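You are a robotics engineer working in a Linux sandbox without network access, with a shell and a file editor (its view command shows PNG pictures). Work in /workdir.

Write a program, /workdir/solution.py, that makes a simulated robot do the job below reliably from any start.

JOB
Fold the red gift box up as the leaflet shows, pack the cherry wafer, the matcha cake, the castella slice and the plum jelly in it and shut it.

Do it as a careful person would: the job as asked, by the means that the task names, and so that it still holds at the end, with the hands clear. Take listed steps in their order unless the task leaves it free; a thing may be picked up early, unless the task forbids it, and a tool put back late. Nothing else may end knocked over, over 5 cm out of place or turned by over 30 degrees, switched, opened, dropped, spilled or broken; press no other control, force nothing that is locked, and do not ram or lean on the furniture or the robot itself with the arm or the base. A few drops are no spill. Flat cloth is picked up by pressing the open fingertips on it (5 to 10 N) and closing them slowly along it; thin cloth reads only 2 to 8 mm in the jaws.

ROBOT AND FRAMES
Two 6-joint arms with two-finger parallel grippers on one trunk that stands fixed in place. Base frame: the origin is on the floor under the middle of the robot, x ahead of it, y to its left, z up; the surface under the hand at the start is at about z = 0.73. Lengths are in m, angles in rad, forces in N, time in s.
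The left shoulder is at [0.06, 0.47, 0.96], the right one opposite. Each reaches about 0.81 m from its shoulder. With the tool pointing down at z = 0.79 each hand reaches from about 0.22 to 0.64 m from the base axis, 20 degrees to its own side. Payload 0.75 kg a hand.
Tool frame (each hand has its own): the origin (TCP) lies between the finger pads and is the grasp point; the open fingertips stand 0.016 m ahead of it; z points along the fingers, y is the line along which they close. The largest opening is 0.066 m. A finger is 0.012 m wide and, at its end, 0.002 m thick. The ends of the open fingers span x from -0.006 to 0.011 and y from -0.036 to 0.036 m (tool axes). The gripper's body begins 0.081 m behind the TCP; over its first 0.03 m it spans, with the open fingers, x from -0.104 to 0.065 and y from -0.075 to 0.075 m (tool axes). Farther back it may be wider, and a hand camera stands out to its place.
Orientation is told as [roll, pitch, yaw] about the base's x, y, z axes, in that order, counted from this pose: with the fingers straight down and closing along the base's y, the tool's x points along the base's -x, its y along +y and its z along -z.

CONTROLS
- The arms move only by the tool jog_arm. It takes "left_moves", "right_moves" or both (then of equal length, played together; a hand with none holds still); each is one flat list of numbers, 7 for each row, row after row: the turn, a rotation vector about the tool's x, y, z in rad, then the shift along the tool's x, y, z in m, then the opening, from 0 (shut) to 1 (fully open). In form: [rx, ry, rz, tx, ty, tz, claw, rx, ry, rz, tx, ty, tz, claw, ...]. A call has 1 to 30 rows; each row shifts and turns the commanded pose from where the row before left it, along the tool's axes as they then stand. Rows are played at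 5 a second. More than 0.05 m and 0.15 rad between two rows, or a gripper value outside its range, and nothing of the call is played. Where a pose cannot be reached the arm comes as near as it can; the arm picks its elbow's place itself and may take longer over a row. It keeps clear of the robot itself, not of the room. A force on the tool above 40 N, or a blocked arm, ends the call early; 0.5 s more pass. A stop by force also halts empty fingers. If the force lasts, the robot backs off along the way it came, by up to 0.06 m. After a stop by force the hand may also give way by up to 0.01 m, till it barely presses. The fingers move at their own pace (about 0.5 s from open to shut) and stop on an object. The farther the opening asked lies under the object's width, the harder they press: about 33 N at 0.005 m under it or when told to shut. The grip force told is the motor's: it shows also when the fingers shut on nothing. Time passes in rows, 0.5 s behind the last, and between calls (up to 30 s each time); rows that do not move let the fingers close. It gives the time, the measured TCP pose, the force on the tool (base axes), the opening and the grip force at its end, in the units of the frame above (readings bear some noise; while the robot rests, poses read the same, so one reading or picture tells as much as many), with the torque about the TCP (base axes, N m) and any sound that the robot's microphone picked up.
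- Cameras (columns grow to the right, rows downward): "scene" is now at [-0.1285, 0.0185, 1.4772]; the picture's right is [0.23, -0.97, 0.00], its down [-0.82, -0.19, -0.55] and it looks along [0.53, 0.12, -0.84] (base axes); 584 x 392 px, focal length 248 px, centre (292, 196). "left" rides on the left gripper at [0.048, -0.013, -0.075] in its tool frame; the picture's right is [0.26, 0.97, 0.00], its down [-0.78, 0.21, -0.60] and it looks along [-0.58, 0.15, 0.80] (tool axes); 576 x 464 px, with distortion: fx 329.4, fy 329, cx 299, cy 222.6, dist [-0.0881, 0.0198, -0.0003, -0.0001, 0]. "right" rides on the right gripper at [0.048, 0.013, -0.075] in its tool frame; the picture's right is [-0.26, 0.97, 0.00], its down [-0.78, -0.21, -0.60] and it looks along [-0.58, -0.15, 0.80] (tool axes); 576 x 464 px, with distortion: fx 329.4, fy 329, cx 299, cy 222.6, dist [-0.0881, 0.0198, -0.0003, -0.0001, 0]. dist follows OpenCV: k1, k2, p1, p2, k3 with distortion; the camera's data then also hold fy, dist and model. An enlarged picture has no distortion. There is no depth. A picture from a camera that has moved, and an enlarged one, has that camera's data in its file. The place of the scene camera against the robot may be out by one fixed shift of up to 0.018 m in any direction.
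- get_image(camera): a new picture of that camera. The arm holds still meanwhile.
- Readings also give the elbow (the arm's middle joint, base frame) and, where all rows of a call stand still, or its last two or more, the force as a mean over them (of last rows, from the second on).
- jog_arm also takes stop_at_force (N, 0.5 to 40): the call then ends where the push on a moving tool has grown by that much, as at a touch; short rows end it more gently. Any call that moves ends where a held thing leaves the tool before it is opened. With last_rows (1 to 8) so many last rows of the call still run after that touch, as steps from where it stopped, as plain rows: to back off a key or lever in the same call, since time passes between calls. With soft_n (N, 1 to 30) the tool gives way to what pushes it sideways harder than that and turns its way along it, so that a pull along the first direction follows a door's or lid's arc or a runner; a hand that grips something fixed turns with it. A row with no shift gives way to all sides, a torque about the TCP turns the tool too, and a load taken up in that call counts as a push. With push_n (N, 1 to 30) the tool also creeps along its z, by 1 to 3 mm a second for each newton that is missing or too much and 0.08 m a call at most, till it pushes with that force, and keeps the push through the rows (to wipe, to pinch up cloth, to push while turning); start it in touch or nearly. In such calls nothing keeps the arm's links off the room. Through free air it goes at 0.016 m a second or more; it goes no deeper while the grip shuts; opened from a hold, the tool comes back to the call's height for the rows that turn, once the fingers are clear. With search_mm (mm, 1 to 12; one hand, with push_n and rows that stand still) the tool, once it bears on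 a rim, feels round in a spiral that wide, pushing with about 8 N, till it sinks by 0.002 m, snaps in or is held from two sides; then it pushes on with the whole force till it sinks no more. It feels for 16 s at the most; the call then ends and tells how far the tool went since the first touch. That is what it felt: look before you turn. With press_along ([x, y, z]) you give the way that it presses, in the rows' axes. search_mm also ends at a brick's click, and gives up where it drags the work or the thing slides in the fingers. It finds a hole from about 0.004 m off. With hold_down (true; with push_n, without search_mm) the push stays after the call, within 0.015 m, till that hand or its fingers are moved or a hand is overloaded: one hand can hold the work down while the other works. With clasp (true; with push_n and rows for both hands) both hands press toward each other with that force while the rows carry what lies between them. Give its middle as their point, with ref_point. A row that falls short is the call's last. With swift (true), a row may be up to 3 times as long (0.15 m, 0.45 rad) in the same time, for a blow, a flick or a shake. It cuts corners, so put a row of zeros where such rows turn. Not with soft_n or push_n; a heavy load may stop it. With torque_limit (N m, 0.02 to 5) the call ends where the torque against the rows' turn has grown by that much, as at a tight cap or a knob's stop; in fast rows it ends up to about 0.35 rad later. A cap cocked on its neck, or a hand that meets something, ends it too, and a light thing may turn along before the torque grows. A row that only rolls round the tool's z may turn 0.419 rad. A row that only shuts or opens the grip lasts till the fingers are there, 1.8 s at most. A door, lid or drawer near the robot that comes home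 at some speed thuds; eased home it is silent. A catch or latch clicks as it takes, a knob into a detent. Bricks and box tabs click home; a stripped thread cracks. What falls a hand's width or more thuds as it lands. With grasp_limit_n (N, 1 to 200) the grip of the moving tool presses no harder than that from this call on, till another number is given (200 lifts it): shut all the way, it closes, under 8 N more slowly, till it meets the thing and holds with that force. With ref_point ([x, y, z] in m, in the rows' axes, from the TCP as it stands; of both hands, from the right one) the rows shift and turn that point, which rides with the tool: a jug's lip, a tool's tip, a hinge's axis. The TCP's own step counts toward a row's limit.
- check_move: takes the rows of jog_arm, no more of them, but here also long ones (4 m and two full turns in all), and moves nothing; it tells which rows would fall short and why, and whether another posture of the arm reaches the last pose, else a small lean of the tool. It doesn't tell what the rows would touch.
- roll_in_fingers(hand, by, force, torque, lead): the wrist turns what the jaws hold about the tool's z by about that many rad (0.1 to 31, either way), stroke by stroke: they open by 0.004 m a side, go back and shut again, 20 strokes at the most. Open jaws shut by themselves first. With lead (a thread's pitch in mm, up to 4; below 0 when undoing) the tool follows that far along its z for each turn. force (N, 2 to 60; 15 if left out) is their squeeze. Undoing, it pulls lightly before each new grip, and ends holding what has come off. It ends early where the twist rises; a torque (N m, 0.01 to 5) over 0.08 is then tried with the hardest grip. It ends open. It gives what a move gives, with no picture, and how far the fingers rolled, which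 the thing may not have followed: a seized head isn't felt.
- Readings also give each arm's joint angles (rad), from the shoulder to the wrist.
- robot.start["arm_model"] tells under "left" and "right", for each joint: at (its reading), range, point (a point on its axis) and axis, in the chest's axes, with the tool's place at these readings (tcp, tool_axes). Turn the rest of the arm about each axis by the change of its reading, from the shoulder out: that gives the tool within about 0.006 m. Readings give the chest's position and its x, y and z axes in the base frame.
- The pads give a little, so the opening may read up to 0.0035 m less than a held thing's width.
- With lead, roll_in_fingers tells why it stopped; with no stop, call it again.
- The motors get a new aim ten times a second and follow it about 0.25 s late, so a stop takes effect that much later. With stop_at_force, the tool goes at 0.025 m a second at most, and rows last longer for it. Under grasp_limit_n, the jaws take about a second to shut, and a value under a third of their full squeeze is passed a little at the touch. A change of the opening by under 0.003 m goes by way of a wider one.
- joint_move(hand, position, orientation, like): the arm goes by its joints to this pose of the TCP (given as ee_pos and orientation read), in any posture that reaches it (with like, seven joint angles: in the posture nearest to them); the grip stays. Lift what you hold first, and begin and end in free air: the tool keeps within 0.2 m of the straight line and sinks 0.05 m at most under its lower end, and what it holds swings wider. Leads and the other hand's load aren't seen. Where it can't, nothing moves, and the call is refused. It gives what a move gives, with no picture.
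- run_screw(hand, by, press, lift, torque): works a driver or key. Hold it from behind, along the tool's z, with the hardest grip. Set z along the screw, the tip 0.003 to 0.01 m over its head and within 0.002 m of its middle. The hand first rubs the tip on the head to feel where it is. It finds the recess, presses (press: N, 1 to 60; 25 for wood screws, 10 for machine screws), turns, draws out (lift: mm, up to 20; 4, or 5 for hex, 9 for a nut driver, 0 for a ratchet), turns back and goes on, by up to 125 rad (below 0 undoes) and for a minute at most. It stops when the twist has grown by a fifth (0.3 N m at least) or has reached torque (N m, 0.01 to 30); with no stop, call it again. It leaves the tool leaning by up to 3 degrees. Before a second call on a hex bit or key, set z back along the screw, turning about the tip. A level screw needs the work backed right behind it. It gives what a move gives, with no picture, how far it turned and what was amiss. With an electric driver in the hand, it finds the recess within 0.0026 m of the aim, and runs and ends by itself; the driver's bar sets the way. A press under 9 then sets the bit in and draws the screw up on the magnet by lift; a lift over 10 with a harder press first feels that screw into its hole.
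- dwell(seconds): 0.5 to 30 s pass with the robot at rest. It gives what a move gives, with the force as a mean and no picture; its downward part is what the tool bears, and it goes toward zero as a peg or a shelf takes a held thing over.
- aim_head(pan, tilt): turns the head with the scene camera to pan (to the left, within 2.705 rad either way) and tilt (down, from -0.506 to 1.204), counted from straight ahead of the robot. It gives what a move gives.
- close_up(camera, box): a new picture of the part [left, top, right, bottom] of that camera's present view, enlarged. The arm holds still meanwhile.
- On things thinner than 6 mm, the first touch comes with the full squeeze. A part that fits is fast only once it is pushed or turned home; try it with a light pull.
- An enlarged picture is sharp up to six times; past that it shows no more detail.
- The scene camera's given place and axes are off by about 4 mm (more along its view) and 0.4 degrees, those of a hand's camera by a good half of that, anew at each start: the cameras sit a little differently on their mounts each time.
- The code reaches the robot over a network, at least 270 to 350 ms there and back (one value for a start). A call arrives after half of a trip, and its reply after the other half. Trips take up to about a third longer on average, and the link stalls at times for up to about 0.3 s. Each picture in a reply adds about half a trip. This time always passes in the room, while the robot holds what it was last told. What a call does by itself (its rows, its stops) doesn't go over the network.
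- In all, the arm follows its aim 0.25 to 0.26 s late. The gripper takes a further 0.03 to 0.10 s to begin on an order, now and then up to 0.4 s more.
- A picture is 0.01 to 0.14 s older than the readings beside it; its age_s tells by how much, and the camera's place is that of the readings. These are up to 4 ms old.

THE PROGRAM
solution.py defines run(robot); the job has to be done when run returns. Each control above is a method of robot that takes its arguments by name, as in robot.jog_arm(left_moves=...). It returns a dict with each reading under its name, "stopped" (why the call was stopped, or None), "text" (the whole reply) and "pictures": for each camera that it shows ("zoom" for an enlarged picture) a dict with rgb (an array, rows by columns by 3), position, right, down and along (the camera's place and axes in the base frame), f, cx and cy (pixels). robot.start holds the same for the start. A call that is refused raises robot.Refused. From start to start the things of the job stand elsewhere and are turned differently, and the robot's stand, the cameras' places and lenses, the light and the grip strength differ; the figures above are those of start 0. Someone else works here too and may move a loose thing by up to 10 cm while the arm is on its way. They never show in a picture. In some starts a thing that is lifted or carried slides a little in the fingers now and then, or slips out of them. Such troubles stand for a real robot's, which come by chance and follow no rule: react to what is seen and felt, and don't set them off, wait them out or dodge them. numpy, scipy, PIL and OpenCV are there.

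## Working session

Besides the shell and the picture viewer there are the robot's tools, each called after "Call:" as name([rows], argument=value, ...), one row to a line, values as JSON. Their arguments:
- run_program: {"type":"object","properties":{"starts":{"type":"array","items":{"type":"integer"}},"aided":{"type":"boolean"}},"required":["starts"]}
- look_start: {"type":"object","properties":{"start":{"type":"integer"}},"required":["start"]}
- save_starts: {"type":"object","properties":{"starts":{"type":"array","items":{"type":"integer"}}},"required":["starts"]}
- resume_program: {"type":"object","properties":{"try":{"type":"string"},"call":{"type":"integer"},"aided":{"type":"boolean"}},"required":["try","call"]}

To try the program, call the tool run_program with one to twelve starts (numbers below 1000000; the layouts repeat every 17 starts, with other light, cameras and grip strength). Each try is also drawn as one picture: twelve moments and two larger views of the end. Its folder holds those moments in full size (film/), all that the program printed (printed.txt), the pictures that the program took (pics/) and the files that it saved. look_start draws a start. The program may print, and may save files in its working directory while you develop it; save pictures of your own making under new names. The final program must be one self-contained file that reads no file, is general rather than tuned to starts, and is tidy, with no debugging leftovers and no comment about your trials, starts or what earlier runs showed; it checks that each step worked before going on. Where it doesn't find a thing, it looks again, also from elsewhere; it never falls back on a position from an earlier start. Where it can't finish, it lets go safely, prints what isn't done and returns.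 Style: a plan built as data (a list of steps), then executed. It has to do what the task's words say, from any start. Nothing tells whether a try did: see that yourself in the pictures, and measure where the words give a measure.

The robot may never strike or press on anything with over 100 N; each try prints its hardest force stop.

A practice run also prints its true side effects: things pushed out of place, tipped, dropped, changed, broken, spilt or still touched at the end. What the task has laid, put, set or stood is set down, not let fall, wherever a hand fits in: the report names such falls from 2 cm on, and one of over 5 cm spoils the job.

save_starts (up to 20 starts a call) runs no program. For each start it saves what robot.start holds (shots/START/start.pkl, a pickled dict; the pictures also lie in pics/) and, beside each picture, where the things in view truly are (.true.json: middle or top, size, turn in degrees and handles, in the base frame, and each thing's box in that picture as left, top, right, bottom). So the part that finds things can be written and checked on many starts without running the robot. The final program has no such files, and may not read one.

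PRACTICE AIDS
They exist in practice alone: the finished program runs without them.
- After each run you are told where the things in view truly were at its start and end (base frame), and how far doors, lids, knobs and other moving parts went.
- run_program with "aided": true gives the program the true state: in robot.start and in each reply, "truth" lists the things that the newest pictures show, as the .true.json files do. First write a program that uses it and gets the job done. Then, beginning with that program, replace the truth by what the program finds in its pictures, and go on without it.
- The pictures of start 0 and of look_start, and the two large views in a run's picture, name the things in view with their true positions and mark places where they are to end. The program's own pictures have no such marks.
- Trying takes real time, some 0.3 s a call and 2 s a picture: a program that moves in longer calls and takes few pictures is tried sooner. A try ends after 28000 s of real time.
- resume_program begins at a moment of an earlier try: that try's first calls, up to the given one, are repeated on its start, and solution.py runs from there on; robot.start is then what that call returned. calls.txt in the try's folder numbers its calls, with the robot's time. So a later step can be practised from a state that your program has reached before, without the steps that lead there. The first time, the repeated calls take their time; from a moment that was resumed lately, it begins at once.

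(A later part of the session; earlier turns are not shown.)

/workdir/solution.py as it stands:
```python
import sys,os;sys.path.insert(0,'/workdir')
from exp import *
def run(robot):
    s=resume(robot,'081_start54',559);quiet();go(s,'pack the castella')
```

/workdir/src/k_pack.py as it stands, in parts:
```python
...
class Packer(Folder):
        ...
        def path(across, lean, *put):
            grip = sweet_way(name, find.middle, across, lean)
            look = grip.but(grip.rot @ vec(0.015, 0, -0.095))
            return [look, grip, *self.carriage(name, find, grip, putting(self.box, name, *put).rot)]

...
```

```bash
cd /workdir; cat src/k_pack.py src/l_run.py
```

```text
from j_steps import *  # DEV
import pickle  # DEV
# ----------------------------------------------------------------- packing

GRIP = 12                   # N with which a sweet is held
MARGIN = 20 * MM            # by which a carried sweet clears what it passes
GLIMPSED, SEEN, FLAT = 0.2, 0.45, 0.8       # scores from which a sweet is worth a look, is seen, and surely lies flat
SWEET_LEANS = (0, -20, 20)


def sweet_way(name, middle, across, lean):
    """The open jaws round a sweet with this middle, closing along a level line."""
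    across = unit(across * (1, 1, 0) + 1e-6)
    along = np.cross(UP, across)
    rot = axes(along * sind(lean) - UP * cosd(lean), across)
    return Way(middle - 4.5 * MM * UP + 6 * MM * sind(lean) * along, rot, min(SWEETS[name].width * MM + 0.018, JAW))


def level_widths(name, find):
    """The most nearly level lines along which the jaws can span a sweet."""
    widths = find.rot.T[:1 + (SWEETS[name].width == SWEETS[name].length)]
    return widths[np.abs(widths[:, 2]) < np.abs(widths[:, 2]).min() + 0.2]


def on_edge(name, find):
    """Whether a sweet stands so that the jaws cannot span it."""
    return abs(level_widths(name, find)[0, 2]) > 0.55


def slot(box, name):
    """Where a sweet's middle is to be in the box."""
    sweet = SWEETS[name]
    v = 64 - sweet.length / 2 if sweet.hand == box.lid_hand else sweet.length / 2 - 59
    return box.point(sweet.u, v, (CARD + THICK / 2) / MM)


def putting(box, name, facing, lean):
    return sweet_way(name, slot(box, name), facing * box.basis[:, 0], lean)


def hanging(name, find, grip, rot):
    """The corners of a held sweet, counted from the fingertips, once the hand has turned to these axes."""
    return (sweet_corners(name, find.middle, find.rot) - grip.p) @ grip.rot @ rot.T


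def setting(box, name, find, grip, rot):
    """The waypoint at which a held sweet touches the floor of the box so that, let go, it lies at its place."""
    corners, along = hanging(name, find, grip, rot), np.cross(UP, rot[:, 1])
    middle, low = corners.mean(0), corners[corners[:, 2].argmin()]
    lie = (middle - low) @ along
    rest = vec(*middle[:2], low[2] + THICK / 2) + (np.sign(lie) * SWEETS[name].length * MM / 2 - lie) * along
    return Way(slot(box, name) - rest, rot, speed=0.03)


class Packer(Folder):
    """The steps that put the sweets into the box."""

    def look_closely(self, name, point):
        return spot_sweet(self.close_up(point + vec((0.06, 0.06, 0.01), (-0.06, -0.06, -0.01))), name, point)

    def find_sweet(self, name):
        """The scene camera looks for a sweet; failing that, each hand's camera, from its rest and over the table."""
        guesses = sweet_guesses(self.picture("scene"), name, self.room.outline)
        find = best_find(self.look_closely(name, guess) for guess in guesses)
        for hand, y in product(HANDS, (0.43, 0.15)):
            if find.score > SEEN:
                break
            self.hands.swing(hand, [self.rest_way(hand).but(p=vec(0.32, SIDE[hand] * y, 0.96))])
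            view = self.picture(hand)
            guesses = sweet_guesses(view, name, self.room.outline)
            find = best_find([find, *(spot_sweet(view, name, guess) for guess in guesses)])
            self.rest(hand)
        if find.score < GLIMPSED:
            raise Trouble("the %s is not to be seen" % name)
        return find

    def survey(self, hand, name, find):
        """A hand's camera looks at a sweet from several sides, to tell whether it is tilted or lies on something."""
        views, aim = [], vec(*find.middle[:2], LYING + 0.01)
        for roll in (-70, 0, 70):
            rot = leaning(self.hands[hand], aim, 12, 0, roll)
            self.hands.swing(hand, [Way(aim - rot @ vec(-0.04, 0, 0.11), rot, JAW)])
            views.append(self.picture(hand))
            views[-1].hidden |= self.box.hides(views[-1], aim)
        fit = fit_sweet(views, name, aim)
        pickle.dump((views, name, aim, self.robot.last.get('truth')), open('s%d.pkl' % self.robot.n, 'wb'))  # DEV
        if fit.score < SEEN:
            raise Trouble("the %s is not where it was" % name)
        print('  survey', round(fit.score, 2), np.round((fit.middle - find.middle) * 1e3), np.round(fit.rot[2], 2))  # DEV
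        if abs(fit.rot[2, 2]) > cosd(15) and fit.middle[2] < LYING + 0.008:
            return best_find(spot_sweet(view, name, vec(*fit.middle[:2], LYING)) for view in views)
        return fit

    def packed(self, name):
        """Whether a sweet is seen lying at its place in the box, clear of where the flap comes down."""
        find = self.look_closely(name, slot(self.box, name))
        off = self.box.basis.T @ (find.middle - slot(self.box, name))
        print('  packed?', name, round(find.score, 2), np.round(self.box.basis.T @ (find.middle - slot(self.box, name)) * 1e3))  # DEV
        return find.score > 0.55 and np.linalg.norm(off) < 0.014 and off[1] > -0.0075

    def check_sweets(self):
        """Pack anew a sweet that has been shoved from its place."""
        for name in SWEETS:
            if not self.packed(name):
                self.pack(name)
                raise Trouble("the %s had left its place" % name)

    def clearance(self, points):
        """How far points on the table are from the card that stands up."""
        rim = self.box.rim(16)
        return cdist(np.array(points)[:, :2], rim[rim[:, 2] > TABLE + 0.015, :2]).min(1)

    def carriage(self, name, find, grip, rot):
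        """The path that takes a held sweet to its place in the box, no higher than it must."""
        place, rim = setting(self.box, name, find, grip, rot), self.box.rim(16)
        ways = [grip.towards(place, s) for s in np.linspace(0, 1, 15)]
        near = cdist([way.p[:2] for way in ways], rim[:, :2]) < 0.045 + np.linalg.norm(place.p - grip.p) / 14
        tops = np.maximum.accumulate(np.where(near, rim[:, 2], LYING + THICK / 2).max(1))
        return [way.but(p=vec(*way.p[:2], top + MARGIN - hanging(name, find, grip, way.rot)[:, 2].min()), gap=0.0,
                        speed=0.15) for way, top in zip(ways, tops)] + [place]

    def fetching(self, hand, name, find):
        """The easiest path to look at a sweet, take it and put it into the box."""
        def path(across, lean, *put):
            grip = sweet_way(name, find.middle, across, lean)
            look = grip.but(grip.rot @ vec(0.015, 0, -0.095))
            return [look, grip, *self.carriage(name, find, grip, putting(self.box, name, *put).rot)]

        def cost(path):
            grip, spin = path[1], path[-1].rot @ path[1].rot.T
            fingers = [grip.p + side * grip.gap / 2 * grip.rot[:, 1] for side in BOTH]
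            tilt = np.arccos(min(abs(spin[2] @ find.rot[:, 2]), 1.0))
            return (self.hands[hand].postures(*poses(path))[1].min() + 6 * tilt + np.hypot(*grip.rot[:2, 2])
                    + excess(np.linalg.norm(turn_of(spin)), 0.5, 3.0)
                    + excess(self.clearance(fingers).min(), 0.025, 0.012))

        lines = find.rot.T[2:] if on_edge(name, find) else level_widths(name, find)
        takes = [side * line for side in BOTH for line in lines]
        return min((path(*option) for option in product(takes, SWEET_LEANS, BOTH, SWEET_LEANS)), key=cost)

    def pack(self, name):
        find = self.find_sweet(name)
        hand = HANDS[int(find.middle[1] < 0)]
        self.stage((Move(hand, lambda box, *put: [putting(box, name, *put)], BOTH, SWEET_LEANS),))
        for _ in range(3):
            self.approach(hand, self.fetching(hand, name, find))
            before, find = find, spot_sweet(self.picture(hand), name, find.middle)
            print('  sweet', name, round(before.score, 2), round(find.score, 2), np.round((find.middle - before.middle) * 1e3))  # DEV
            if np.linalg.norm(find.middle - before.middle) < 0.008 or find.score < GLIMPSED:
                break
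        if find.score < FLAT or self.failures:
            find = self.survey(hand, name, find)
        path = self.fetching(hand, name, find)
        self.approach(hand, path)
        try:
            if self.grasp(hand, name, find, path[1]):
                return self.carry(hand, name, find, path[-1].rot)
        finally:
            self.set_down(hand, path[1], path[-1])
        if on_edge(name, find) and abs(find.rot[2, 2]) < 0.4 and self.failures % 4 != 3:
            self.topple(hand, name, find, path[1].rot)
        elif abs(find.rot[2, 2]) < cosd(15) or self.clearance([find.middle])[0] < 0.045 or self.failures > 2:
            self.nudge(hand, name, find, path[1].rot)
        raise Trouble("the jaws could not take the %s" % name)

    def sink(self, hand, goal):
        """Lower a hand to a waypoint in short steps, making up for how it trails; tells whether nothing barred it."""
        arm = self.hands[hand]
        self.hands.move({hand: [goal.but(p=vec(*goal.p[:2], max(goal.p[2] + 0.065, LYING + 0.07))),
                                goal.but(0.048 * UP, speed=0.06)]})
        trail = np.clip(arm.way.p - arm.tip()[0], -8 * MM, 8 * MM) * (0.7, 0.7, 1)
        for height in (0.034, 0.022, 0.01, 0.0, 0.0):
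            self.hands.move({hand: goal.but(height * UP + trail, speed=0.06)})
            short = arm.tip()[0][2] - goal.p[2] - height
            print('    sink', height, np.round(trail * 1e3, 1), np.round((arm.tip()[0] - goal.p - height * UP) * 1e3, 1))  # DEV
            if short > 8 * MM or not height and short < 2.5 * MM:
                break
            trail -= 0.5 * short * UP
        return short < 4 * MM

    def grasp(self, hand, name, find, grip):
        """Take a sweet; tells whether the jaws hold it across its width."""
        arm = self.hands[hand]
        if on_edge(name, find) or not self.sink(hand, grip.but(MM * UP)):
            return False
        self.hands.move({hand: [arm.way.but(gap=0.0)] * 3}, grasp_limit_n=GRIP)
        self.st('grip', hand)  # DEV
        if arm.width < 5 * MM:
            raise Trouble("the %s is not where it was" % name)
        return self.grips(hand, name)

    def grips(self, hand, name):
        return abs(self.hands[hand].width - SWEETS[name].width * MM) < 5 * MM

    def carry(self, hand, name, find, rot):
        """Take a held sweet over the box, see how it hangs in the jaws by then, and lower it to its place."""
        arm = self.hands[hand]
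        grip = Way(*arm.tip())
        find = find._replace(middle=find.middle + grip.rot[:, 1] * (grip.rot[:, 1] @ (grip.p - find.middle)))
        *over, place = self.carriage(name, find, grip, rot)
        self.hands.move({hand: over}, carrying=True)
        self.st('leg', hand)  # DEV
        if not self.grips(hand, name):
            raise Trouble("the %s slipped in the %s hand" % (name, hand))
        view, now = self.picture(hand), Way(*arm.tip())
        middle = now.p + hanging(name, find, grip, now.rot).mean(0)
        seen = spot_sweet(view, name, middle)
        print('  held', round(seen.score, 2), np.round(self.box.basis.T @ (seen.middle - middle) * 1e3))  # DEV
        if seen.score > SEEN and abs(find.rot[2, 2]) > cosd(15):
            along = np.cross(UP, rot[:, 1])
            place = place.but(along * (along @ (middle - seen.middle)))
        self.hands.move({hand: [place.but(p=vec(*place.p[:2], arm.way.p[2]), speed=0.1),
                                place.but(0.015 * UP, speed=0.1), place]}, carrying=True)
        self.st('leg', hand)  # DEV

    def roomiest(self, point, ways):
        """The one of some directions from a point that leads away from the card; others get their turn on failures."""
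        room = np.minimum(self.clearance(point + 0.04 * ways), 0.06)
        room[3 * self.failures % len(room)] += 0.008
        return ways[room.argmax()]

    def nudge(self, hand, name, find, rot):
        """The fingertips come down on a sweet and draw it towards free room."""
        towards = self.roomiest(find.middle, turns(UP, np.radians(np.arange(0, 360, 45))) @ rot[:, 1])
        top = sweet_corners(name, find.middle, find.rot)[:, 2].max()
        self.sink(hand, Way(vec(*find.middle[:2], top - 0.01), rot, 0.012))
        self.hands.move({hand: self.hands[hand].way.but(0.04 * towards, speed=0.04)})
        self.st('nudged', hand)  # DEV

    def topple(self, hand, name, find, rot):
        """The jaws pinch a sweet that stands on edge and lean it towards free room, until it will lie down there."""
        towards = self.roomiest(find.middle, np.outer(BOTH, rot[:, 1]))
        heights = sweet_corners(name, find.middle, find.rot)[:, 2]
        self.sink(hand, Way(vec(*find.middle[:2], heights.max() - 0.014), rot, 0.036))
        grip, foot = self.hands[hand].way.but(gap=0.0), vec(*find.middle[:2], heights.min()) + towards * THICK / 2
        self.hands.move({hand: [grip] * 5 + [grip.turned(foot, np.cross(UP, towards) * a) for a in (0.35, 0.7)]},
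                        grasp_limit_n=GRIP)
        self.st('leant', hand)  # DEV
        self.let_go(hand)
        self.st('toppled', hand)  # DEV

    def set_down(self, hand, *places):
        """Open the jaws; what they still hold high up is first taken to the nearest of some places."""
        arm = self.hands[hand]
        goal = min(places, key=lambda way: np.linalg.norm(way.p - arm.way.p)).but(gap=0.0, speed=0.05)
        if arm.way.gap < 0.01 and arm.width > 0.015 and arm.way.p[2] > goal.p[2] + 0.015:
            self.hands.move({hand: [goal.but(p=vec(*goal.p[:2], arm.way.p[2])), goal]})
        free = arm.way.but(gap=min(max(arm.width, 0.02) + 0.01, JAW))
        self.hands.move({hand: [free] * 4 + [free.but(p=vec(*free.p[:2], CLEAR - 0.03), speed=0.1)]}, grasp_limit_n=200)
from k_pack import *  # DEV
# ---------------------------------------------------------------- the plan

# A step: its words, its action with its arguments, the creases that it moves, and the test that it has worked.
# A step without a test checks itself as it goes.
Step = namedtuple("Step", "words action arguments creases test")
TRIES = 8


def folding(words, action, crease, least, *arguments):
    """A step that leaves a crease resting at some least angle."""
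    return Step(words, action, arguments, (crease,), lambda job: job.box.angles[crease] >= least)


def creasing(*sides):
    """A step that leaves the last of these sides upright, and the others still so. It bends their ears back too."""
    ears = [side.replace("side", ear) for side in sides for ear in ("front ear", "back ear")]
    return Step("crease the " + sides[-1], Packer.crease_side, sides, (*sides, *ears),
                lambda job: all(job.box.angles[side] >= 85 for side in sides))


def packing(name):
    return Step("pack the " + name, Packer.pack, (name,), (), lambda job: job.packed(name))


def lifting(words, action, test):
    """A step that moves the back wall and the lid; its test is given their angles."""
    creases = ("back wall", "lid")
    return Step(words, action, (), creases, lambda job: test(*map(job.box.angles.get, creases)))


PLAN = [
    folding("loosen the near side", Packer.heave, "near side", 13),
    folding("stand the near side up", Packer.fold_near_side, "near side", 45),
    folding("stand the far side up", Packer.fold_far_side, "far side", 45),
    creasing("near side"),
    creasing("near side", "far side"),
    *(folding("fold the %s in" % ear, Packer.fold_ear, ear, least, ear)
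      for ear, least in (("near front ear", 72), ("far front ear", 72), ("near back ear", 83), ("far back ear", 83))),
    folding("stand the front wall up", Packer.raise_front, "front wall", 40),
    Step("roll the inner wall over", Packer.roll_front, (), ("front wall",), Packer.rolled),
    Step("press the tabs home", Packer.press_tabs, (), (), None),
    *(step for wing in ("near wing", "far wing") for step in (
        folding("stand the %s up" % wing, Packer.fold_lid_panel, wing, 45, wing),
        folding("crease the " + wing, Packer.crease_wing, wing, 92, wing))),
    folding("stand the flap up", Packer.fold_lid_panel, "flap", 40, "flap"),
    *map(packing, SWEETS),
    Step("leave all sweets in their places", Packer.check_sweets, (), (), None),
    lifting("raise the back wall", Packer.raise_lid, lambda wall, lid: wall >= 25 and 35 <= wall + lid <= 2 * wall),
    lifting("shut the lid", Packer.shut_lid, lambda wall, lid: wall >= 80 and wall + lid >= 178),
]


class Job(Packer):
    """Carries the plan out, looking after each step whether it has worked."""

    def begin(self):
        x, y, yaw = self.calibrate()
        side = 1 if np.cos(yaw) > 0 else -1
        self.box = Box(side, (x, side * y, side * wrap(yaw, np.pi)))

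    def attempt(self, step):
        """Do a step once; gives what went wrong, if anything did."""
        trouble = None
        try:
            step.action(self, *step.arguments)
            self.rest(*HANDS)
        except (Trouble, self.robot.Refused) as error:
            trouble = str(error)
            self.retreat()
        if self.box:
            self.locate(step.creases)
        if step.test:
            return None if step.test(self) else trouble or "the pictures don't show it done"
        return trouble

    def perform(self, step):
        self.tried = ()
        for self.failures in range(TRIES):
            self.st('== ' + step.words)  # DEV
            self.trying = ()
            trouble = self.attempt(step)
            if not trouble:
                return
            self.tried += self.trying
            print("Could not yet %s: %s." % (step.words, trouble))
        raise Trouble(trouble)


def run(robot):
    job, plan = Job(robot), [Step("find the box", Job.begin, (), (), None)] + PLAN
    for k, step in enumerate(plan):
        try:
            job.perform(step)
        except (Trouble, robot.Refused) as trouble:
            job.retreat()
            print("Stopped: %s. Not done: %s." % (trouble, "; ".join(rest.words for rest in plan[k:])))
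            return
    print("The box is folded, packed and shut.")
```

```bash
cd /workdir; cp /tmp/stub.py solution.py; cat solution.py; python3 -c "
import sys;sys.path.insert(0,'/workdir')
import exp;print('ok')"; df -h /workdir | tail -1
```

```text
import sys,os;sys.path.insert(0,'/workdir')
from exp import *
DROPS={54:{'castella slice':(82,20,0),'plum jelly':(30,-95,0)},
       62:{'matcha cake':(-100,10,0),'castella slice':(36,-70,0)}}
def run(robot):
    s=fresh(robot);s.drops=DROPS.get(int(os.getcwd().split('start')[-1]))
    go(s)
ok
/dev/vda        252G  7.3G   74G   9% /
```

Call:
run_program(starts=[63,64,65,66,67,68,72,73,75,76,77,79], aided=true)

```text
start 63: the program ran to its end; ended at 1727 s after 655 calls; force stops 0; side effects: none; picture: runs/083_start63/film.png
truly, at the start (base frame, m): red gift box middle [0.454, -0.01, 0.731], turned 10.0 degrees; cherry wafer middle [0.411, 0.48, 0.743], turned -1.0 degrees; red gift box inside top [0.454, -0.008, 0.733], turned 10.0 degrees; matcha cake middle [0.373, -0.308, 0.743], turned -133.0 degrees; castella slice middle [0.418, 0.579, 0.743], turned -6.0 degrees; plum jelly middle [0.45, -0.372, 0.743], turned -124.0 degrees; red gift box left front ear middle [0.36, -0.137, 0.731], turned to -0.0 degrees (shut 90.0, open 0.0); red gift box lid flap middle [0.399, 0.287, 0.731], turned to 0.0 degrees (shut 90.0, open 0.0); red gift box left side middle [0.34, -0.031, 0.731], turned to 0.0 degrees (shut 90.0, open 0.0); red gift box lid middle [0.417, 0.193, 0.731], turned to 0.0 degrees (shut 90.0, open 0.0); red gift box left lid wing middle [0.312, 0.177, 0.731], turned to 0.0 degrees (shut 90.0, open 0.0); red gift box front wall middle [0.473, -0.114, 0.731],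 turned to -0.0 degrees (shut 90.0, open 0.0); red gift box wall top middle [0.478, -0.141, 0.731], turned to -0.0 degrees (shut 90.0, open 0.0); red gift box inner wall middle [0.483, -0.167, 0.731], turned to 0.0 degrees (shut 90.0, open 0.0); red gift box right lid wing middle [0.52, 0.215, 0.731], turned to 0.0 degrees (shut 90.0, open 0.0); red gift box back wall middle [0.435, 0.094, 0.731], turned to -0.0 degrees (shut 90.0, open 0.0)
truly, at the end (base frame, m): red gift box middle [0.389, 0.062, 0.731], turned -15.0 degrees; cherry wafer middle [0.368, 0.109, 0.742], turned -13.0 degrees; red gift box inside top [0.389, 0.063, 0.733], turned -15.0 degrees; matcha cake middle [0.349, 0.047, 0.742], turned 167.0 degrees; castella slice middle [0.436, 0.084, 0.742], turned -15.0 degrees; brown sweets tray middle [0.413, -0.346, 0.737], turned -129.0 degrees; black sweets tray middle [0.415, 0.53, 0.737], turned -4.0 degrees; red gift box back wall middle [0.41, 0.142, 0.756], turned to 87.6 degrees (shut 90.0, open 0.0); red gift box left lid wing middle [0.308, 0.089, 0.758], turned to 95.1 degrees (shut 90.0, open 0.0); red gift box left side middle [0.3, 0.086, 0.756], turned to 89.6 degrees (shut 90.0, open 0.0); red gift box right back ear middle [0.472, 0.121, 0.756], turned to 89.4 degrees (shut 90.0, open 0.0); red gift box lid middle [0.391, 0.069, 0.776], turned to 94.9 degrees (shut 90.0, open 0.0)
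truly, parts that move: red gift box left front ear turns from 90 (shut) to 0 (open) degrees: -0 at the start, -54.7 to 147.4 on the way, 89.6 at the end; red gift box lid flap turns from 90 (shut) to 0 (open) degrees: 0 at the start, 0 to 102.2 on the way, 84.7 at the end; red gift box left side turns from 90 (shut) to 0 (open) degrees: 0 at the start, -0.1 to 153.6 on the way, 89.6 at the end; red gift box lid turns from 90 (shut) to 0 (open) degrees: 0 at the start, -2.3 to 94.9 on the way, 94.9 at the end; red gift box left lid wing turns from 90 (shut) to 0 (open) degrees: 0 at the start, 0 to 164.9 on the way, 95.1 at the end; red gift box front wall turns from 90 (shut) to 0 (open) degrees: -0 at the start, -2.2 to 90.6 on the way, 89.4 at the end; red gift box wall top turns from 90 (shut) to 0 (open) degrees: -0 at the start, -0.2 to 98.1 on the way, 92.4 at the end; red gift box inner wall turns from 90 (shut) to 0 (open) degrees: 0 at the start, 0 to 103.7 on the way, 86.7 at the end

start 64: the program ran to its end; ended at 2180 s after 887 calls; force stops 1, the hardest at 40 N; side effects: gb tray l was pushed out of place; picture: runs/083_start64/film.png
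truly, at the start (base frame, m): red gift box middle [0.396, 0.076, 0.731], turned 147.0 degrees; cherry wafer middle [0.387, 0.398, 0.743], turned -44.0 degrees; red gift box inside top [0.395, 0.074, 0.733], turned 147.0 degrees; matcha cake middle [0.35, -0.353, 0.743], turned -117.0 degrees; castella slice middle [0.46, 0.467, 0.743], turned -49.0 degrees; plum jelly middle [0.442, -0.392, 0.743], turned -108.0 degrees; red gift box lid middle [0.283, -0.097, 0.731], turned to -0.0 degrees (shut 90.0, open 0.0); red gift box back wall middle [0.338, -0.013, 0.731], turned to -0.0 degrees (shut 90.0, open 0.0); red gift box left lid wing middle [0.37, -0.157, 0.731], turned to 0.0 degrees (shut 90.0, open 0.0); red gift box left back ear middle [0.435, -0.076, 0.731], turned to 0.0 degrees (shut 90.0, open 0.0); red gift box lid flap middle [0.23, -0.177, 0.731], turned to 0.0 degrees (shut 90.0, open 0.0); red gift box right lid wing middle [0.193, -0.042, 0.731], turned to 0.0 degrees (shut 90.0, open 0.0); red gift box right back ear middle [0.242, 0.051, 0.731], turned to 0.0 degrees (shut 90.0, open 0.0); red gift box left side middle [0.493, 0.012, 0.731], turned to -0.0 degrees (shut 90.0, open 0.0); red gift box right side middle [0.3, 0.139, 0.731], turned to 0.0 degrees (shut 90.0, open 0.0); red gift box right front ear middle [0.359, 0.229, 0.731], turned to -0.0 degrees (shut 90.0, open 0.0)
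truly, at the end (base frame, m): red gift box middle [0.343, 0.046, 0.731], turned -165.0 degrees; cherry wafer middle [0.295, 0.065, 0.742], turned -77.0 degrees; matcha cake middle [0.316, 0.005, 0.742], turned -167.0 degrees; castella slice middle [0.366, 0.075, 0.742], turned 16.0 degrees; plum jelly middle [0.382, 0.014, 0.742], turned -76.0 degrees; brown sweets tray middle [0.396, -0.373, 0.737], turned -113.0 degrees; black sweets tray middle [0.481, 0.42, 0.737], turned -46.0 degrees; red gift box wall top middle [0.323, 0.122, 0.78], turned to 85.2 degrees (shut 90.0, open 0.0); red gift box front wall middle [0.322, 0.125, 0.756], turned to 89.4 degrees (shut 90.0, open 0.0); red gift box inner wall middle [0.324, 0.118, 0.756], turned to 93.9 degrees (shut 90.0, open 0.0); red gift box lid flap middle [0.325, 0.114, 0.757], turned to 86.2 degrees (shut 90.0, open 0.0); red gift box lid middle [0.345, 0.039, 0.778], turned to 93.5 degrees (shut 90.0, open 0.0); red gift box left side middle [0.431, 0.069, 0.756], turned to 91.6 degrees (shut 90.0, open 0.0); red gift box left lid wing middle [0.427, 0.064, 0.76], turned to 92.8 degrees (shut 90.0, open 0.0)
truly, parts that move: red gift box lid turns from 90 (shut) to 0 (open) degrees: -0 at the start, -3.4 to 93.5 on the way, 93.5 at the end; red gift box back wall turns from 90 (shut) to 0 (open) degrees: -0 at the start, -8 to 90.6 on the way, 87.5 at the end; red gift box left lid wing turns from 90 (shut) to 0 (open) degrees: 0 at the start, 0 to 158 on the way, 92.8 at the end; red gift box left back ear turns from 90 (shut) to 0 (open) degrees: 0 at the start, -70 to 156.5 on the way, 91.1 at the end; red gift box lid flap turns from 90 (shut) to 0 (open) degrees: 0 at the start, 0 to 121.7 on the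 way, 86.2 at the end; red gift box right lid wing turns from 90 (shut) to 0 (open) degrees: 0 at the start, 0 to 164.8 on the way, 94.8 at the end; red gift box right back ear turns from 90 (shut) to 0 (open) degrees: 0 at the start, -50.9 to 158.1 on the way, 90.4 at the end; red gift box left side turns from 90 (shut) to 0 (open) degrees: -0 at the start, -0 to 158.3 on the way, 91.6 at the end

start 65: the program ran to its end; ended at 2117 s after 772 calls; force stops 8, the hardest at 55 N; side effects: none; picture: runs/083_start65/film.png
truly, at the start (base frame, m): red gift box middle [0.451, 0.02, 0.731], turned -15.0 degrees; cherry wafer middle [0.365, 0.398, 0.743], turned -49.0 degrees; red gift box inside top [0.452, 0.021, 0.733], turned -15.0 degrees; matcha cake middle [0.386, -0.332, 0.743], turned -157.0 degrees; castella slice middle [0.444, 0.459, 0.743], turned -54.0 degrees; plum jelly middle [0.431, -0.421, 0.743], turned -148.0 degrees; red gift box left lid wing middle [0.403, 0.249, 0.731], turned to 0.0 degrees (shut 90.0, open 0.0); red gift box left back ear middle [0.367, 0.151, 0.731], turned to 0.0 degrees (shut 90.0, open 0.0); red gift box lid middle [0.504, 0.219, 0.731], turned to 0.0 degrees (shut 90.0, open 0.0); red gift box back wall middle [0.478, 0.122, 0.731], turned to -0.0 degrees (shut 90.0, open 0.0); red gift box left side middle [0.34, 0.049, 0.731], turned to 0.0 degrees (shut 90.0, open 0.0); red gift box left front ear middle [0.312, -0.055, 0.731], turned to -0.0 degrees (shut 90.0, open 0.0); red gift box inner wall middle [0.41, -0.135, 0.731], turned to 0.0 degrees (shut 90.0, open 0.0); red gift box lid flap middle [0.529, 0.312, 0.731], turned to 0.0 degrees (shut 90.0, open 0.0); red gift box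 wall top middle [0.417, -0.109, 0.731], turned to -0.0 degrees (shut 90.0, open 0.0); red gift box front wall middle [0.424, -0.083, 0.731], turned to -0.0 degrees (shut 90.0, open 0.0)
truly, at the end (base frame, m): red gift box middle [0.351, -0.034, 0.731], turned 0.0 degrees; cherry wafer middle [0.311, -0.01, 0.742], turned 4.0 degrees; red gift box inside top [0.351, -0.033, 0.733], turned 0.0 degrees; matcha cake middle [0.313, -0.072, 0.742], turned -176.0 degrees; castella slice middle [0.382, -0.016, 0.742], turned -1.0 degrees; plum jelly middle [0.381, -0.083, 0.742], turned -180.0 degrees; red gift box lid flap middle [0.35, 0.222, 0.845], turned to 71.6 degrees (shut 90.0, open 0.0); black sweets tray middle [0.405, 0.429, 0.737], turned -52.0 degrees; brown sweets tray middle [0.409, -0.376, 0.737], turned -153.0 degrees; red gift box left lid wing middle [0.266, 0.151, 0.808], turned to 96.9 degrees (shut 90.0, open 0.0); red gift box lid middle [0.351, 0.157, 0.79], turned to -0.9 degrees (shut 90.0, open 0.0); red gift box right lid wing middle [0.435, 0.152, 0.808], turned to 97.1 degrees (shut 90.0, open 0.0); red gift box wall top middle [0.351, -0.113, 0.78], turned to 89.1 degrees (shut 90.0, open 0.0); red gift box front wall middle [0.351, -0.116, 0.756], turned to 89.4 degrees (shut 90.0, open 0.0); red gift box inner wall middle [0.351, -0.109, 0.756], turned to 90.0 degrees (shut 90.0, open 0.0); red gift box back wall middle [0.351, 0.068, 0.743], turned to 28.7 degrees (shut 90.0, open 0.0)
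truly, parts that move: red gift box left lid wing turns from 90 (shut) to 0 (open) degrees: 0 at the start, -0.1 to 164.8 on the way, 96.9 at the end; red gift box left back ear turns from 90 (shut) to 0 (open) degrees: 0 at the start, -64.4 to 157.5 on the way, 91.9 at the end; red gift box lid turns from 90 (shut) to 0 (open) degrees: 0 at the start, -3.4 to 10.2 on the way, -0.9 at the end; red gift box back wall turns from 90 (shut) to 0 (open) degrees: -0 at the start, -5.1 to 81.1 on the way, 28.7 at the end; red gift box left side turns from 90 (shut) to 0 (open) degrees: 0 at the start, -0.2 to 156.5 on the way, 89.2 at the end; red gift box left front ear turns from 90 (shut) to 0 (open) degrees: -0 at the start, -64.4 to 145 on the way, 89.6 at the end; red gift box inner wall turns from 90 (shut) to 0 (open) degrees: 0 at the start, 0 to 109.2 on the way, 90 at the end; red gift box lid flap turns from 90 (shut) to 0 (open) degrees: 0 at the start, 0 to 90.6 on the way, 71.6 at the end

start 66: the program ran to its end; ended at 2244 s after 845 calls; force stops 8, the hardest at 80 N; side effects: none; picture: runs/083_start66/film.png
truly, at the start (base frame, m): red gift box middle [0.447, -0.081, 0.731], turned -2.0 degrees; cherry wafer middle [0.467, 0.34, 0.743], turned -72.0 degrees; red gift box inside top [0.447, -0.08, 0.733], turned -2.0 degrees; matcha cake middle [0.51, -0.421, 0.743], turned -89.0 degrees; castella slice middle [0.563, 0.366, 0.743], turned -77.0 degrees; plum jelly middle [0.61, -0.411, 0.743], turned -80.0 degrees; red gift box left front ear middle [0.328, -0.185, 0.731], turned to -0.0 degrees (shut 90.0, open 0.0); red gift box front wall middle [0.444, -0.187, 0.731], turned to -0.0 degrees (shut 90.0, open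 0.0); red gift box wall top middle [0.443, -0.214, 0.731], turned to -0.0 degrees (shut 90.0, open 0.0); red gift box inner wall middle [0.442, -0.241, 0.731], turned to 0.0 degrees (shut 90.0, open 0.0); red gift box left side middle [0.331, -0.078, 0.731], turned to 0.0 degrees (shut 90.0, open 0.0); red gift box right front ear middle [0.559, -0.192, 0.731], turned to -0.0 degrees (shut 90.0, open 0.0); red gift box right side middle [0.563, -0.085, 0.731], turned to 0.0 degrees (shut 90.0, open 0.0); red gift box left back ear middle [0.335, 0.027, 0.731], turned to 0.0 degrees (shut 90.0, open 0.0); red gift box left lid wing middle [0.348, 0.131, 0.731], turned to 0.0 degrees (shut 90.0, open 0.0); red gift box back wall middle [0.45, 0.024, 0.731], turned to -0.0 degrees (shut 90.0, open 0.0)
truly, at the end (base frame, m): red gift box middle [0.355, -0.033, 0.731], turned -4.0 degrees; cherry wafer middle [0.32, -0.005, 0.742], turned -95.0 degrees; red gift box inside top [0.356, -0.031, 0.733], turned -4.0 degrees; matcha cake middle [0.317, -0.07, 0.742], turned 176.0 degrees; castella slice middle [0.393, -0.018, 0.742], turned 174.0 degrees; plum jelly middle [0.386, -0.08, 0.742], turned -4.0 degrees; red gift box lid flap middle [0.377, 0.26, 0.736], turned to 21.9 degrees (shut 90.0, open 0.0); red gift box left lid wing middle [0.286, 0.178, 0.761], turned to 96.2 degrees (shut 90.0, open 0.0); black sweets tray middle [0.526, 0.36, 0.737], turned -77.0 degrees; brown sweets tray middle [0.56, -0.416, 0.737], turned -85.0 degrees; red gift box lid middle [0.37, 0.166, 0.743], turned to -36.8 degrees (shut 90.0, open 0.0); red gift box right lid wing middle [0.455, 0.166, 0.76], turned to 96.7 degrees (shut 90.0, open 0.0); red gift box wall top middle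 [0.35, -0.111, 0.78], turned to 90.0 degrees (shut 90.0, open 0.0); red gift box front wall middle [0.349, -0.115, 0.756], turned to 89.4 degrees (shut 90.0, open 0.0); red gift box inner wall middle [0.35, -0.107, 0.756], turned to 89.1 degrees (shut 90.0, open 0.0); red gift box right front ear middle [0.412, -0.116, 0.756], turned to 89.6 degrees (shut 90.0, open 0.0)
truly, parts that move: red gift box left front ear turns from 90 (shut) to 0 (open) degrees: -0 at the start, -27.9 to 147.2 on the way, 89.6 at the end; red gift box front wall turns from 90 (shut) to 0 (open) degrees: -0 at the start, -0.6 to 90.5 on the way, 89.4 at the end; red gift box wall top turns from 90 (shut) to 0 (open) degrees: -0 at the start, -0.2 to 97.8 on the way, 90 at the end; red gift box inner wall turns from 90 (shut) to 0 (open) degrees: 0 at the start, -0.1 to 102.6 on the way, 89.1 at the end; red gift box left side turns from 90 (shut) to 0 (open) degrees: 0 at the start, -0.2 to 146 on the way, 89.5 at the end; red gift box right front ear turns from 90 (shut) to 0 (open) degrees: -0 at the start, -29.7 to 146.2 on the way, 89.6 at the end; red gift box right side turns from 90 (shut) to 0 (open) degrees: 0 at the start, 0 to 147.1 on the way, 89.6 at the end; red gift box left back ear turns from 90 (shut) to 0 (open) degrees: 0 at the start, -27.9 to 157.7 on the way, 92 at the end

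start 67: the program ran to its end; ended at 1674 s after 658 calls; force stops 0; side effects: none; picture: runs/083_start67/film.png
truly, at the start (base frame, m): red gift box middle [0.454, -0.033, 0.731], turned -2.0 degrees; cherry wafer middle [0.415, 0.379, 0.743], turned 87.0 degrees; red gift box inside top [0.454, -0.031, 0.733], turned -2.0 degrees; matcha cake middle [0.459, -0.363, 0.743], turned -79.0 degrees; castella slice middle [0.315, 0.39, 0.743], turned 82.0 degrees; plum jelly middle [0.555, -0.337, 0.743], turned -70.0 degrees; red gift box left front ear middle [0.336, -0.137, 0.731], turned to -0.0 degrees (shut 90.0, open 0.0); red gift box left lid wing middle [0.355, 0.18, 0.731], turned to 0.0 degrees (shut 90.0, open 0.0); red gift box left back ear middle [0.342, 0.076, 0.731], turned to 0.0 degrees (shut 90.0, open 0.0); red gift box left side middle [0.339, -0.029, 0.731], turned to 0.0 degrees (shut 90.0, open 0.0); red gift box wall top middle [0.45, -0.166, 0.731], turned to -0.0 degrees (shut 90.0, open 0.0); red gift box front wall middle [0.451, -0.139, 0.731], turned to -0.0 degrees (shut 90.0, open 0.0); red gift box inner wall middle [0.45, -0.193, 0.731], turned to 0.0 degrees (shut 90.0, open 0.0); red gift box lid middle [0.46, 0.173, 0.731], turned to 0.0 degrees (shut 90.0, open 0.0); red gift box back wall middle [0.457, 0.073, 0.731], turned to -0.0 degrees (shut 90.0, open 0.0); red gift box lid flap middle [0.463, 0.269, 0.731], turned to 0.0 degrees (shut 90.0, open 0.0)
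truly, at the end (base frame, m): red gift box middle [0.369, -0.059, 0.731], turned -16.0 degrees; cherry wafer middle [0.344, -0.012, 0.742], turned 71.0 degrees; matcha cake middle [0.328, -0.078, 0.742], turned 166.0 degrees; castella slice middle [0.413, -0.035, 0.742], turned 164.0 degrees; black sweets tray middle [0.365, 0.385, 0.737], turned 84.0 degrees; brown sweets tray middle [0.507, -0.35, 0.737], turned -75.0 degrees; red gift box wall top middle [0.347, -0.135, 0.78], turned to 90.0 degrees (shut 90.0, open 0.0); red gift box front wall middle [0.346, -0.138, 0.756], turned to 89.4 degrees (shut 90.0, open 0.0); red gift box inner wall middle [0.348, -0.131, 0.756], turned to 89.2 degrees (shut 90.0, open 0.0); red gift box lid flap middle [0.349, -0.127, 0.753], turned to 84.7 degrees (shut 90.0, open 0.0); red gift box lid middle [0.371, -0.053, 0.776], turned to 94.9 degrees (shut 90.0, open 0.0); red gift box right side middle [0.457, -0.085, 0.756], turned to 90.3 degrees (shut 90.0, open 0.0); red gift box right lid wing middle [0.452, -0.079, 0.758], turned to 96.9 degrees (shut 90.0, open 0.0)
truly, parts that move: red gift box left front ear turns from 90 (shut) to 0 (open) degrees: -0 at the start, -60.7 to 145.8 on the way, 89.6 at the end; red gift box left lid wing turns from 90 (shut) to 0 (open) degrees: 0 at the start, 0 to 164.8 on the way, 96.6 at the end; red gift box left back ear turns from 90 (shut) to 0 (open) degrees: 0 at the start, -60.6 to 157.4 on the way, 89.5 at the end; red gift box left side turns from 90 (shut) to 0 (open) degrees: 0 at the start, -0.2 to 155.3 on the way, 89.7 at the end; red gift box wall top turns from 90 (shut) to 0 (open) degrees: -0 at the start, -1.1 to 98.3 on the way, 90 at the end; red gift box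 front wall turns from 90 (shut) to 0 (open) degrees: -0 at the start, -0.9 to 90.6 on the way, 89.4 at the end; red gift box inner wall turns from 90 (shut) to 0 (open) degrees: 0 at the start, -0.1 to 109.9 on the way, 89.2 at the end; red gift box lid turns from 90 (shut) to 0 (open) degrees: 0 at the start, -2 to 94.9 on the way, 94.9 at the end

start 68: the program ran to its end; ended at 1961 s after 727 calls; force stops 0; side effects: none; picture: runs/083_start68/film.png
truly, at the start (base frame, m): red gift box middle [0.409, -0.128, 0.731], turned 7.0 degrees; cherry wafer middle [0.332, 0.405, 0.743], turned -75.0 degrees; red gift box inside top [0.409, -0.127, 0.733], turned 7.0 degrees; matcha cake middle [0.465, -0.408, 0.743], turned 78.0 degrees; castella slice middle [0.43, 0.426, 0.743], turned -80.0 degrees; plum jelly middle [0.366, -0.395, 0.743], turned 87.0 degrees; red gift box lid middle [0.385, 0.077, 0.731], turned to 0.0 degrees (shut 90.0, open 0.0); red gift box left lid wing middle [0.28, 0.068, 0.731], turned to 0.0 degrees (shut 90.0, open 0.0); red gift box lid flap middle [0.374, 0.172, 0.731], turned to 0.0 degrees (shut 90.0, open 0.0); red gift box front wall middle [0.421, -0.233, 0.731], turned to -0.0 degrees (shut 90.0, open 0.0); red gift box wall top middle [0.424, -0.261, 0.731], turned to -0.0 degrees (shut 90.0, open 0.0); red gift box back wall middle [0.397, -0.023, 0.731], turned to -0.0 degrees (shut 90.0, open 0.0); red gift box inner wall middle [0.427, -0.287, 0.731], turned to -0.0 degrees (shut 90.0, open 0.0); red gift box left front ear middle [0.306, -0.248, 0.731], turned to -0.0 degrees (shut 90.0, open 0.0); red gift box right lid wing middle [0.49, 0.092, 0.731], turned to 0.0 degrees (shut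 90.0, open 0.0); red gift box left back ear middle [0.282, -0.037, 0.731], turned to 0.0 degrees (shut 90.0, open 0.0)
truly, at the end (base frame, m): red gift box middle [0.42, -0.067, 0.731], turned -18.0 degrees; cherry wafer middle [0.396, -0.015, 0.742], turned -22.0 degrees; matcha cake middle [0.382, -0.072, 0.742], turned -17.0 degrees; castella slice middle [0.463, -0.039, 0.742], turned -18.0 degrees; black sweets tray middle [0.381, 0.415, 0.737], turned -78.0 degrees; brown sweets tray middle [0.415, -0.401, 0.737], turned 82.0 degrees; red gift box wall top middle [0.396, -0.142, 0.78], turned to 88.0 degrees (shut 90.0, open 0.0); red gift box front wall middle [0.395, -0.145, 0.756], turned to 89.4 degrees (shut 90.0, open 0.0); red gift box inner wall middle [0.397, -0.138, 0.756], turned to 91.2 degrees (shut 90.0, open 0.0); red gift box lid flap middle [0.398, -0.134, 0.755], turned to 85.6 degrees (shut 90.0, open 0.0); red gift box lid middle [0.422, -0.06, 0.777], turned to 94.1 degrees (shut 90.0, open 0.0); red gift box left side middle [0.333, -0.039, 0.756], turned to 89.6 degrees (shut 90.0, open 0.0)
truly, parts that move: red gift box lid turns from 90 (shut) to 0 (open) degrees: 0 at the start, -1.9 to 94.1 on the way, 94.1 at the end; red gift box left lid wing turns from 90 (shut) to 0 (open) degrees: 0 at the start, -0.1 to 163.6 on the way, 95.8 at the end; red gift box lid flap turns from 90 (shut) to 0 (open) degrees: 0 at the start, 0 to 111.2 on the way, 85.6 at the end; red gift box front wall turns from 90 (shut) to 0 (open) degrees: -0 at the start, -0.8 to 90.6 on the way, 89.4 at the end; red gift box wall top turns from 90 (shut) to 0 (open) degrees: -0 at the start, -0.2 to 97.9 on the way, 88 at the end; red gift box back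 wall turns from 90 (shut) to 0 (open) degrees: -0 at the start, -6.1 to 90.5 on the way, 87.6 at the end; red gift box inner wall turns from 90 (shut) to 0 (open) degrees: -0 at the start, -0 to 109.1 on the way, 91.2 at the end; red gift box left front ear turns from 90 (shut) to 0 (open) degrees: -0 at the start, -55.9 to 145.9 on the way, 89.6 at the end

start 72: the program ran to its end; ended at 2529 s after 964 calls; force stops 1, the hardest at 41 N; side effects: none; picture: runs/083_start72/film.png
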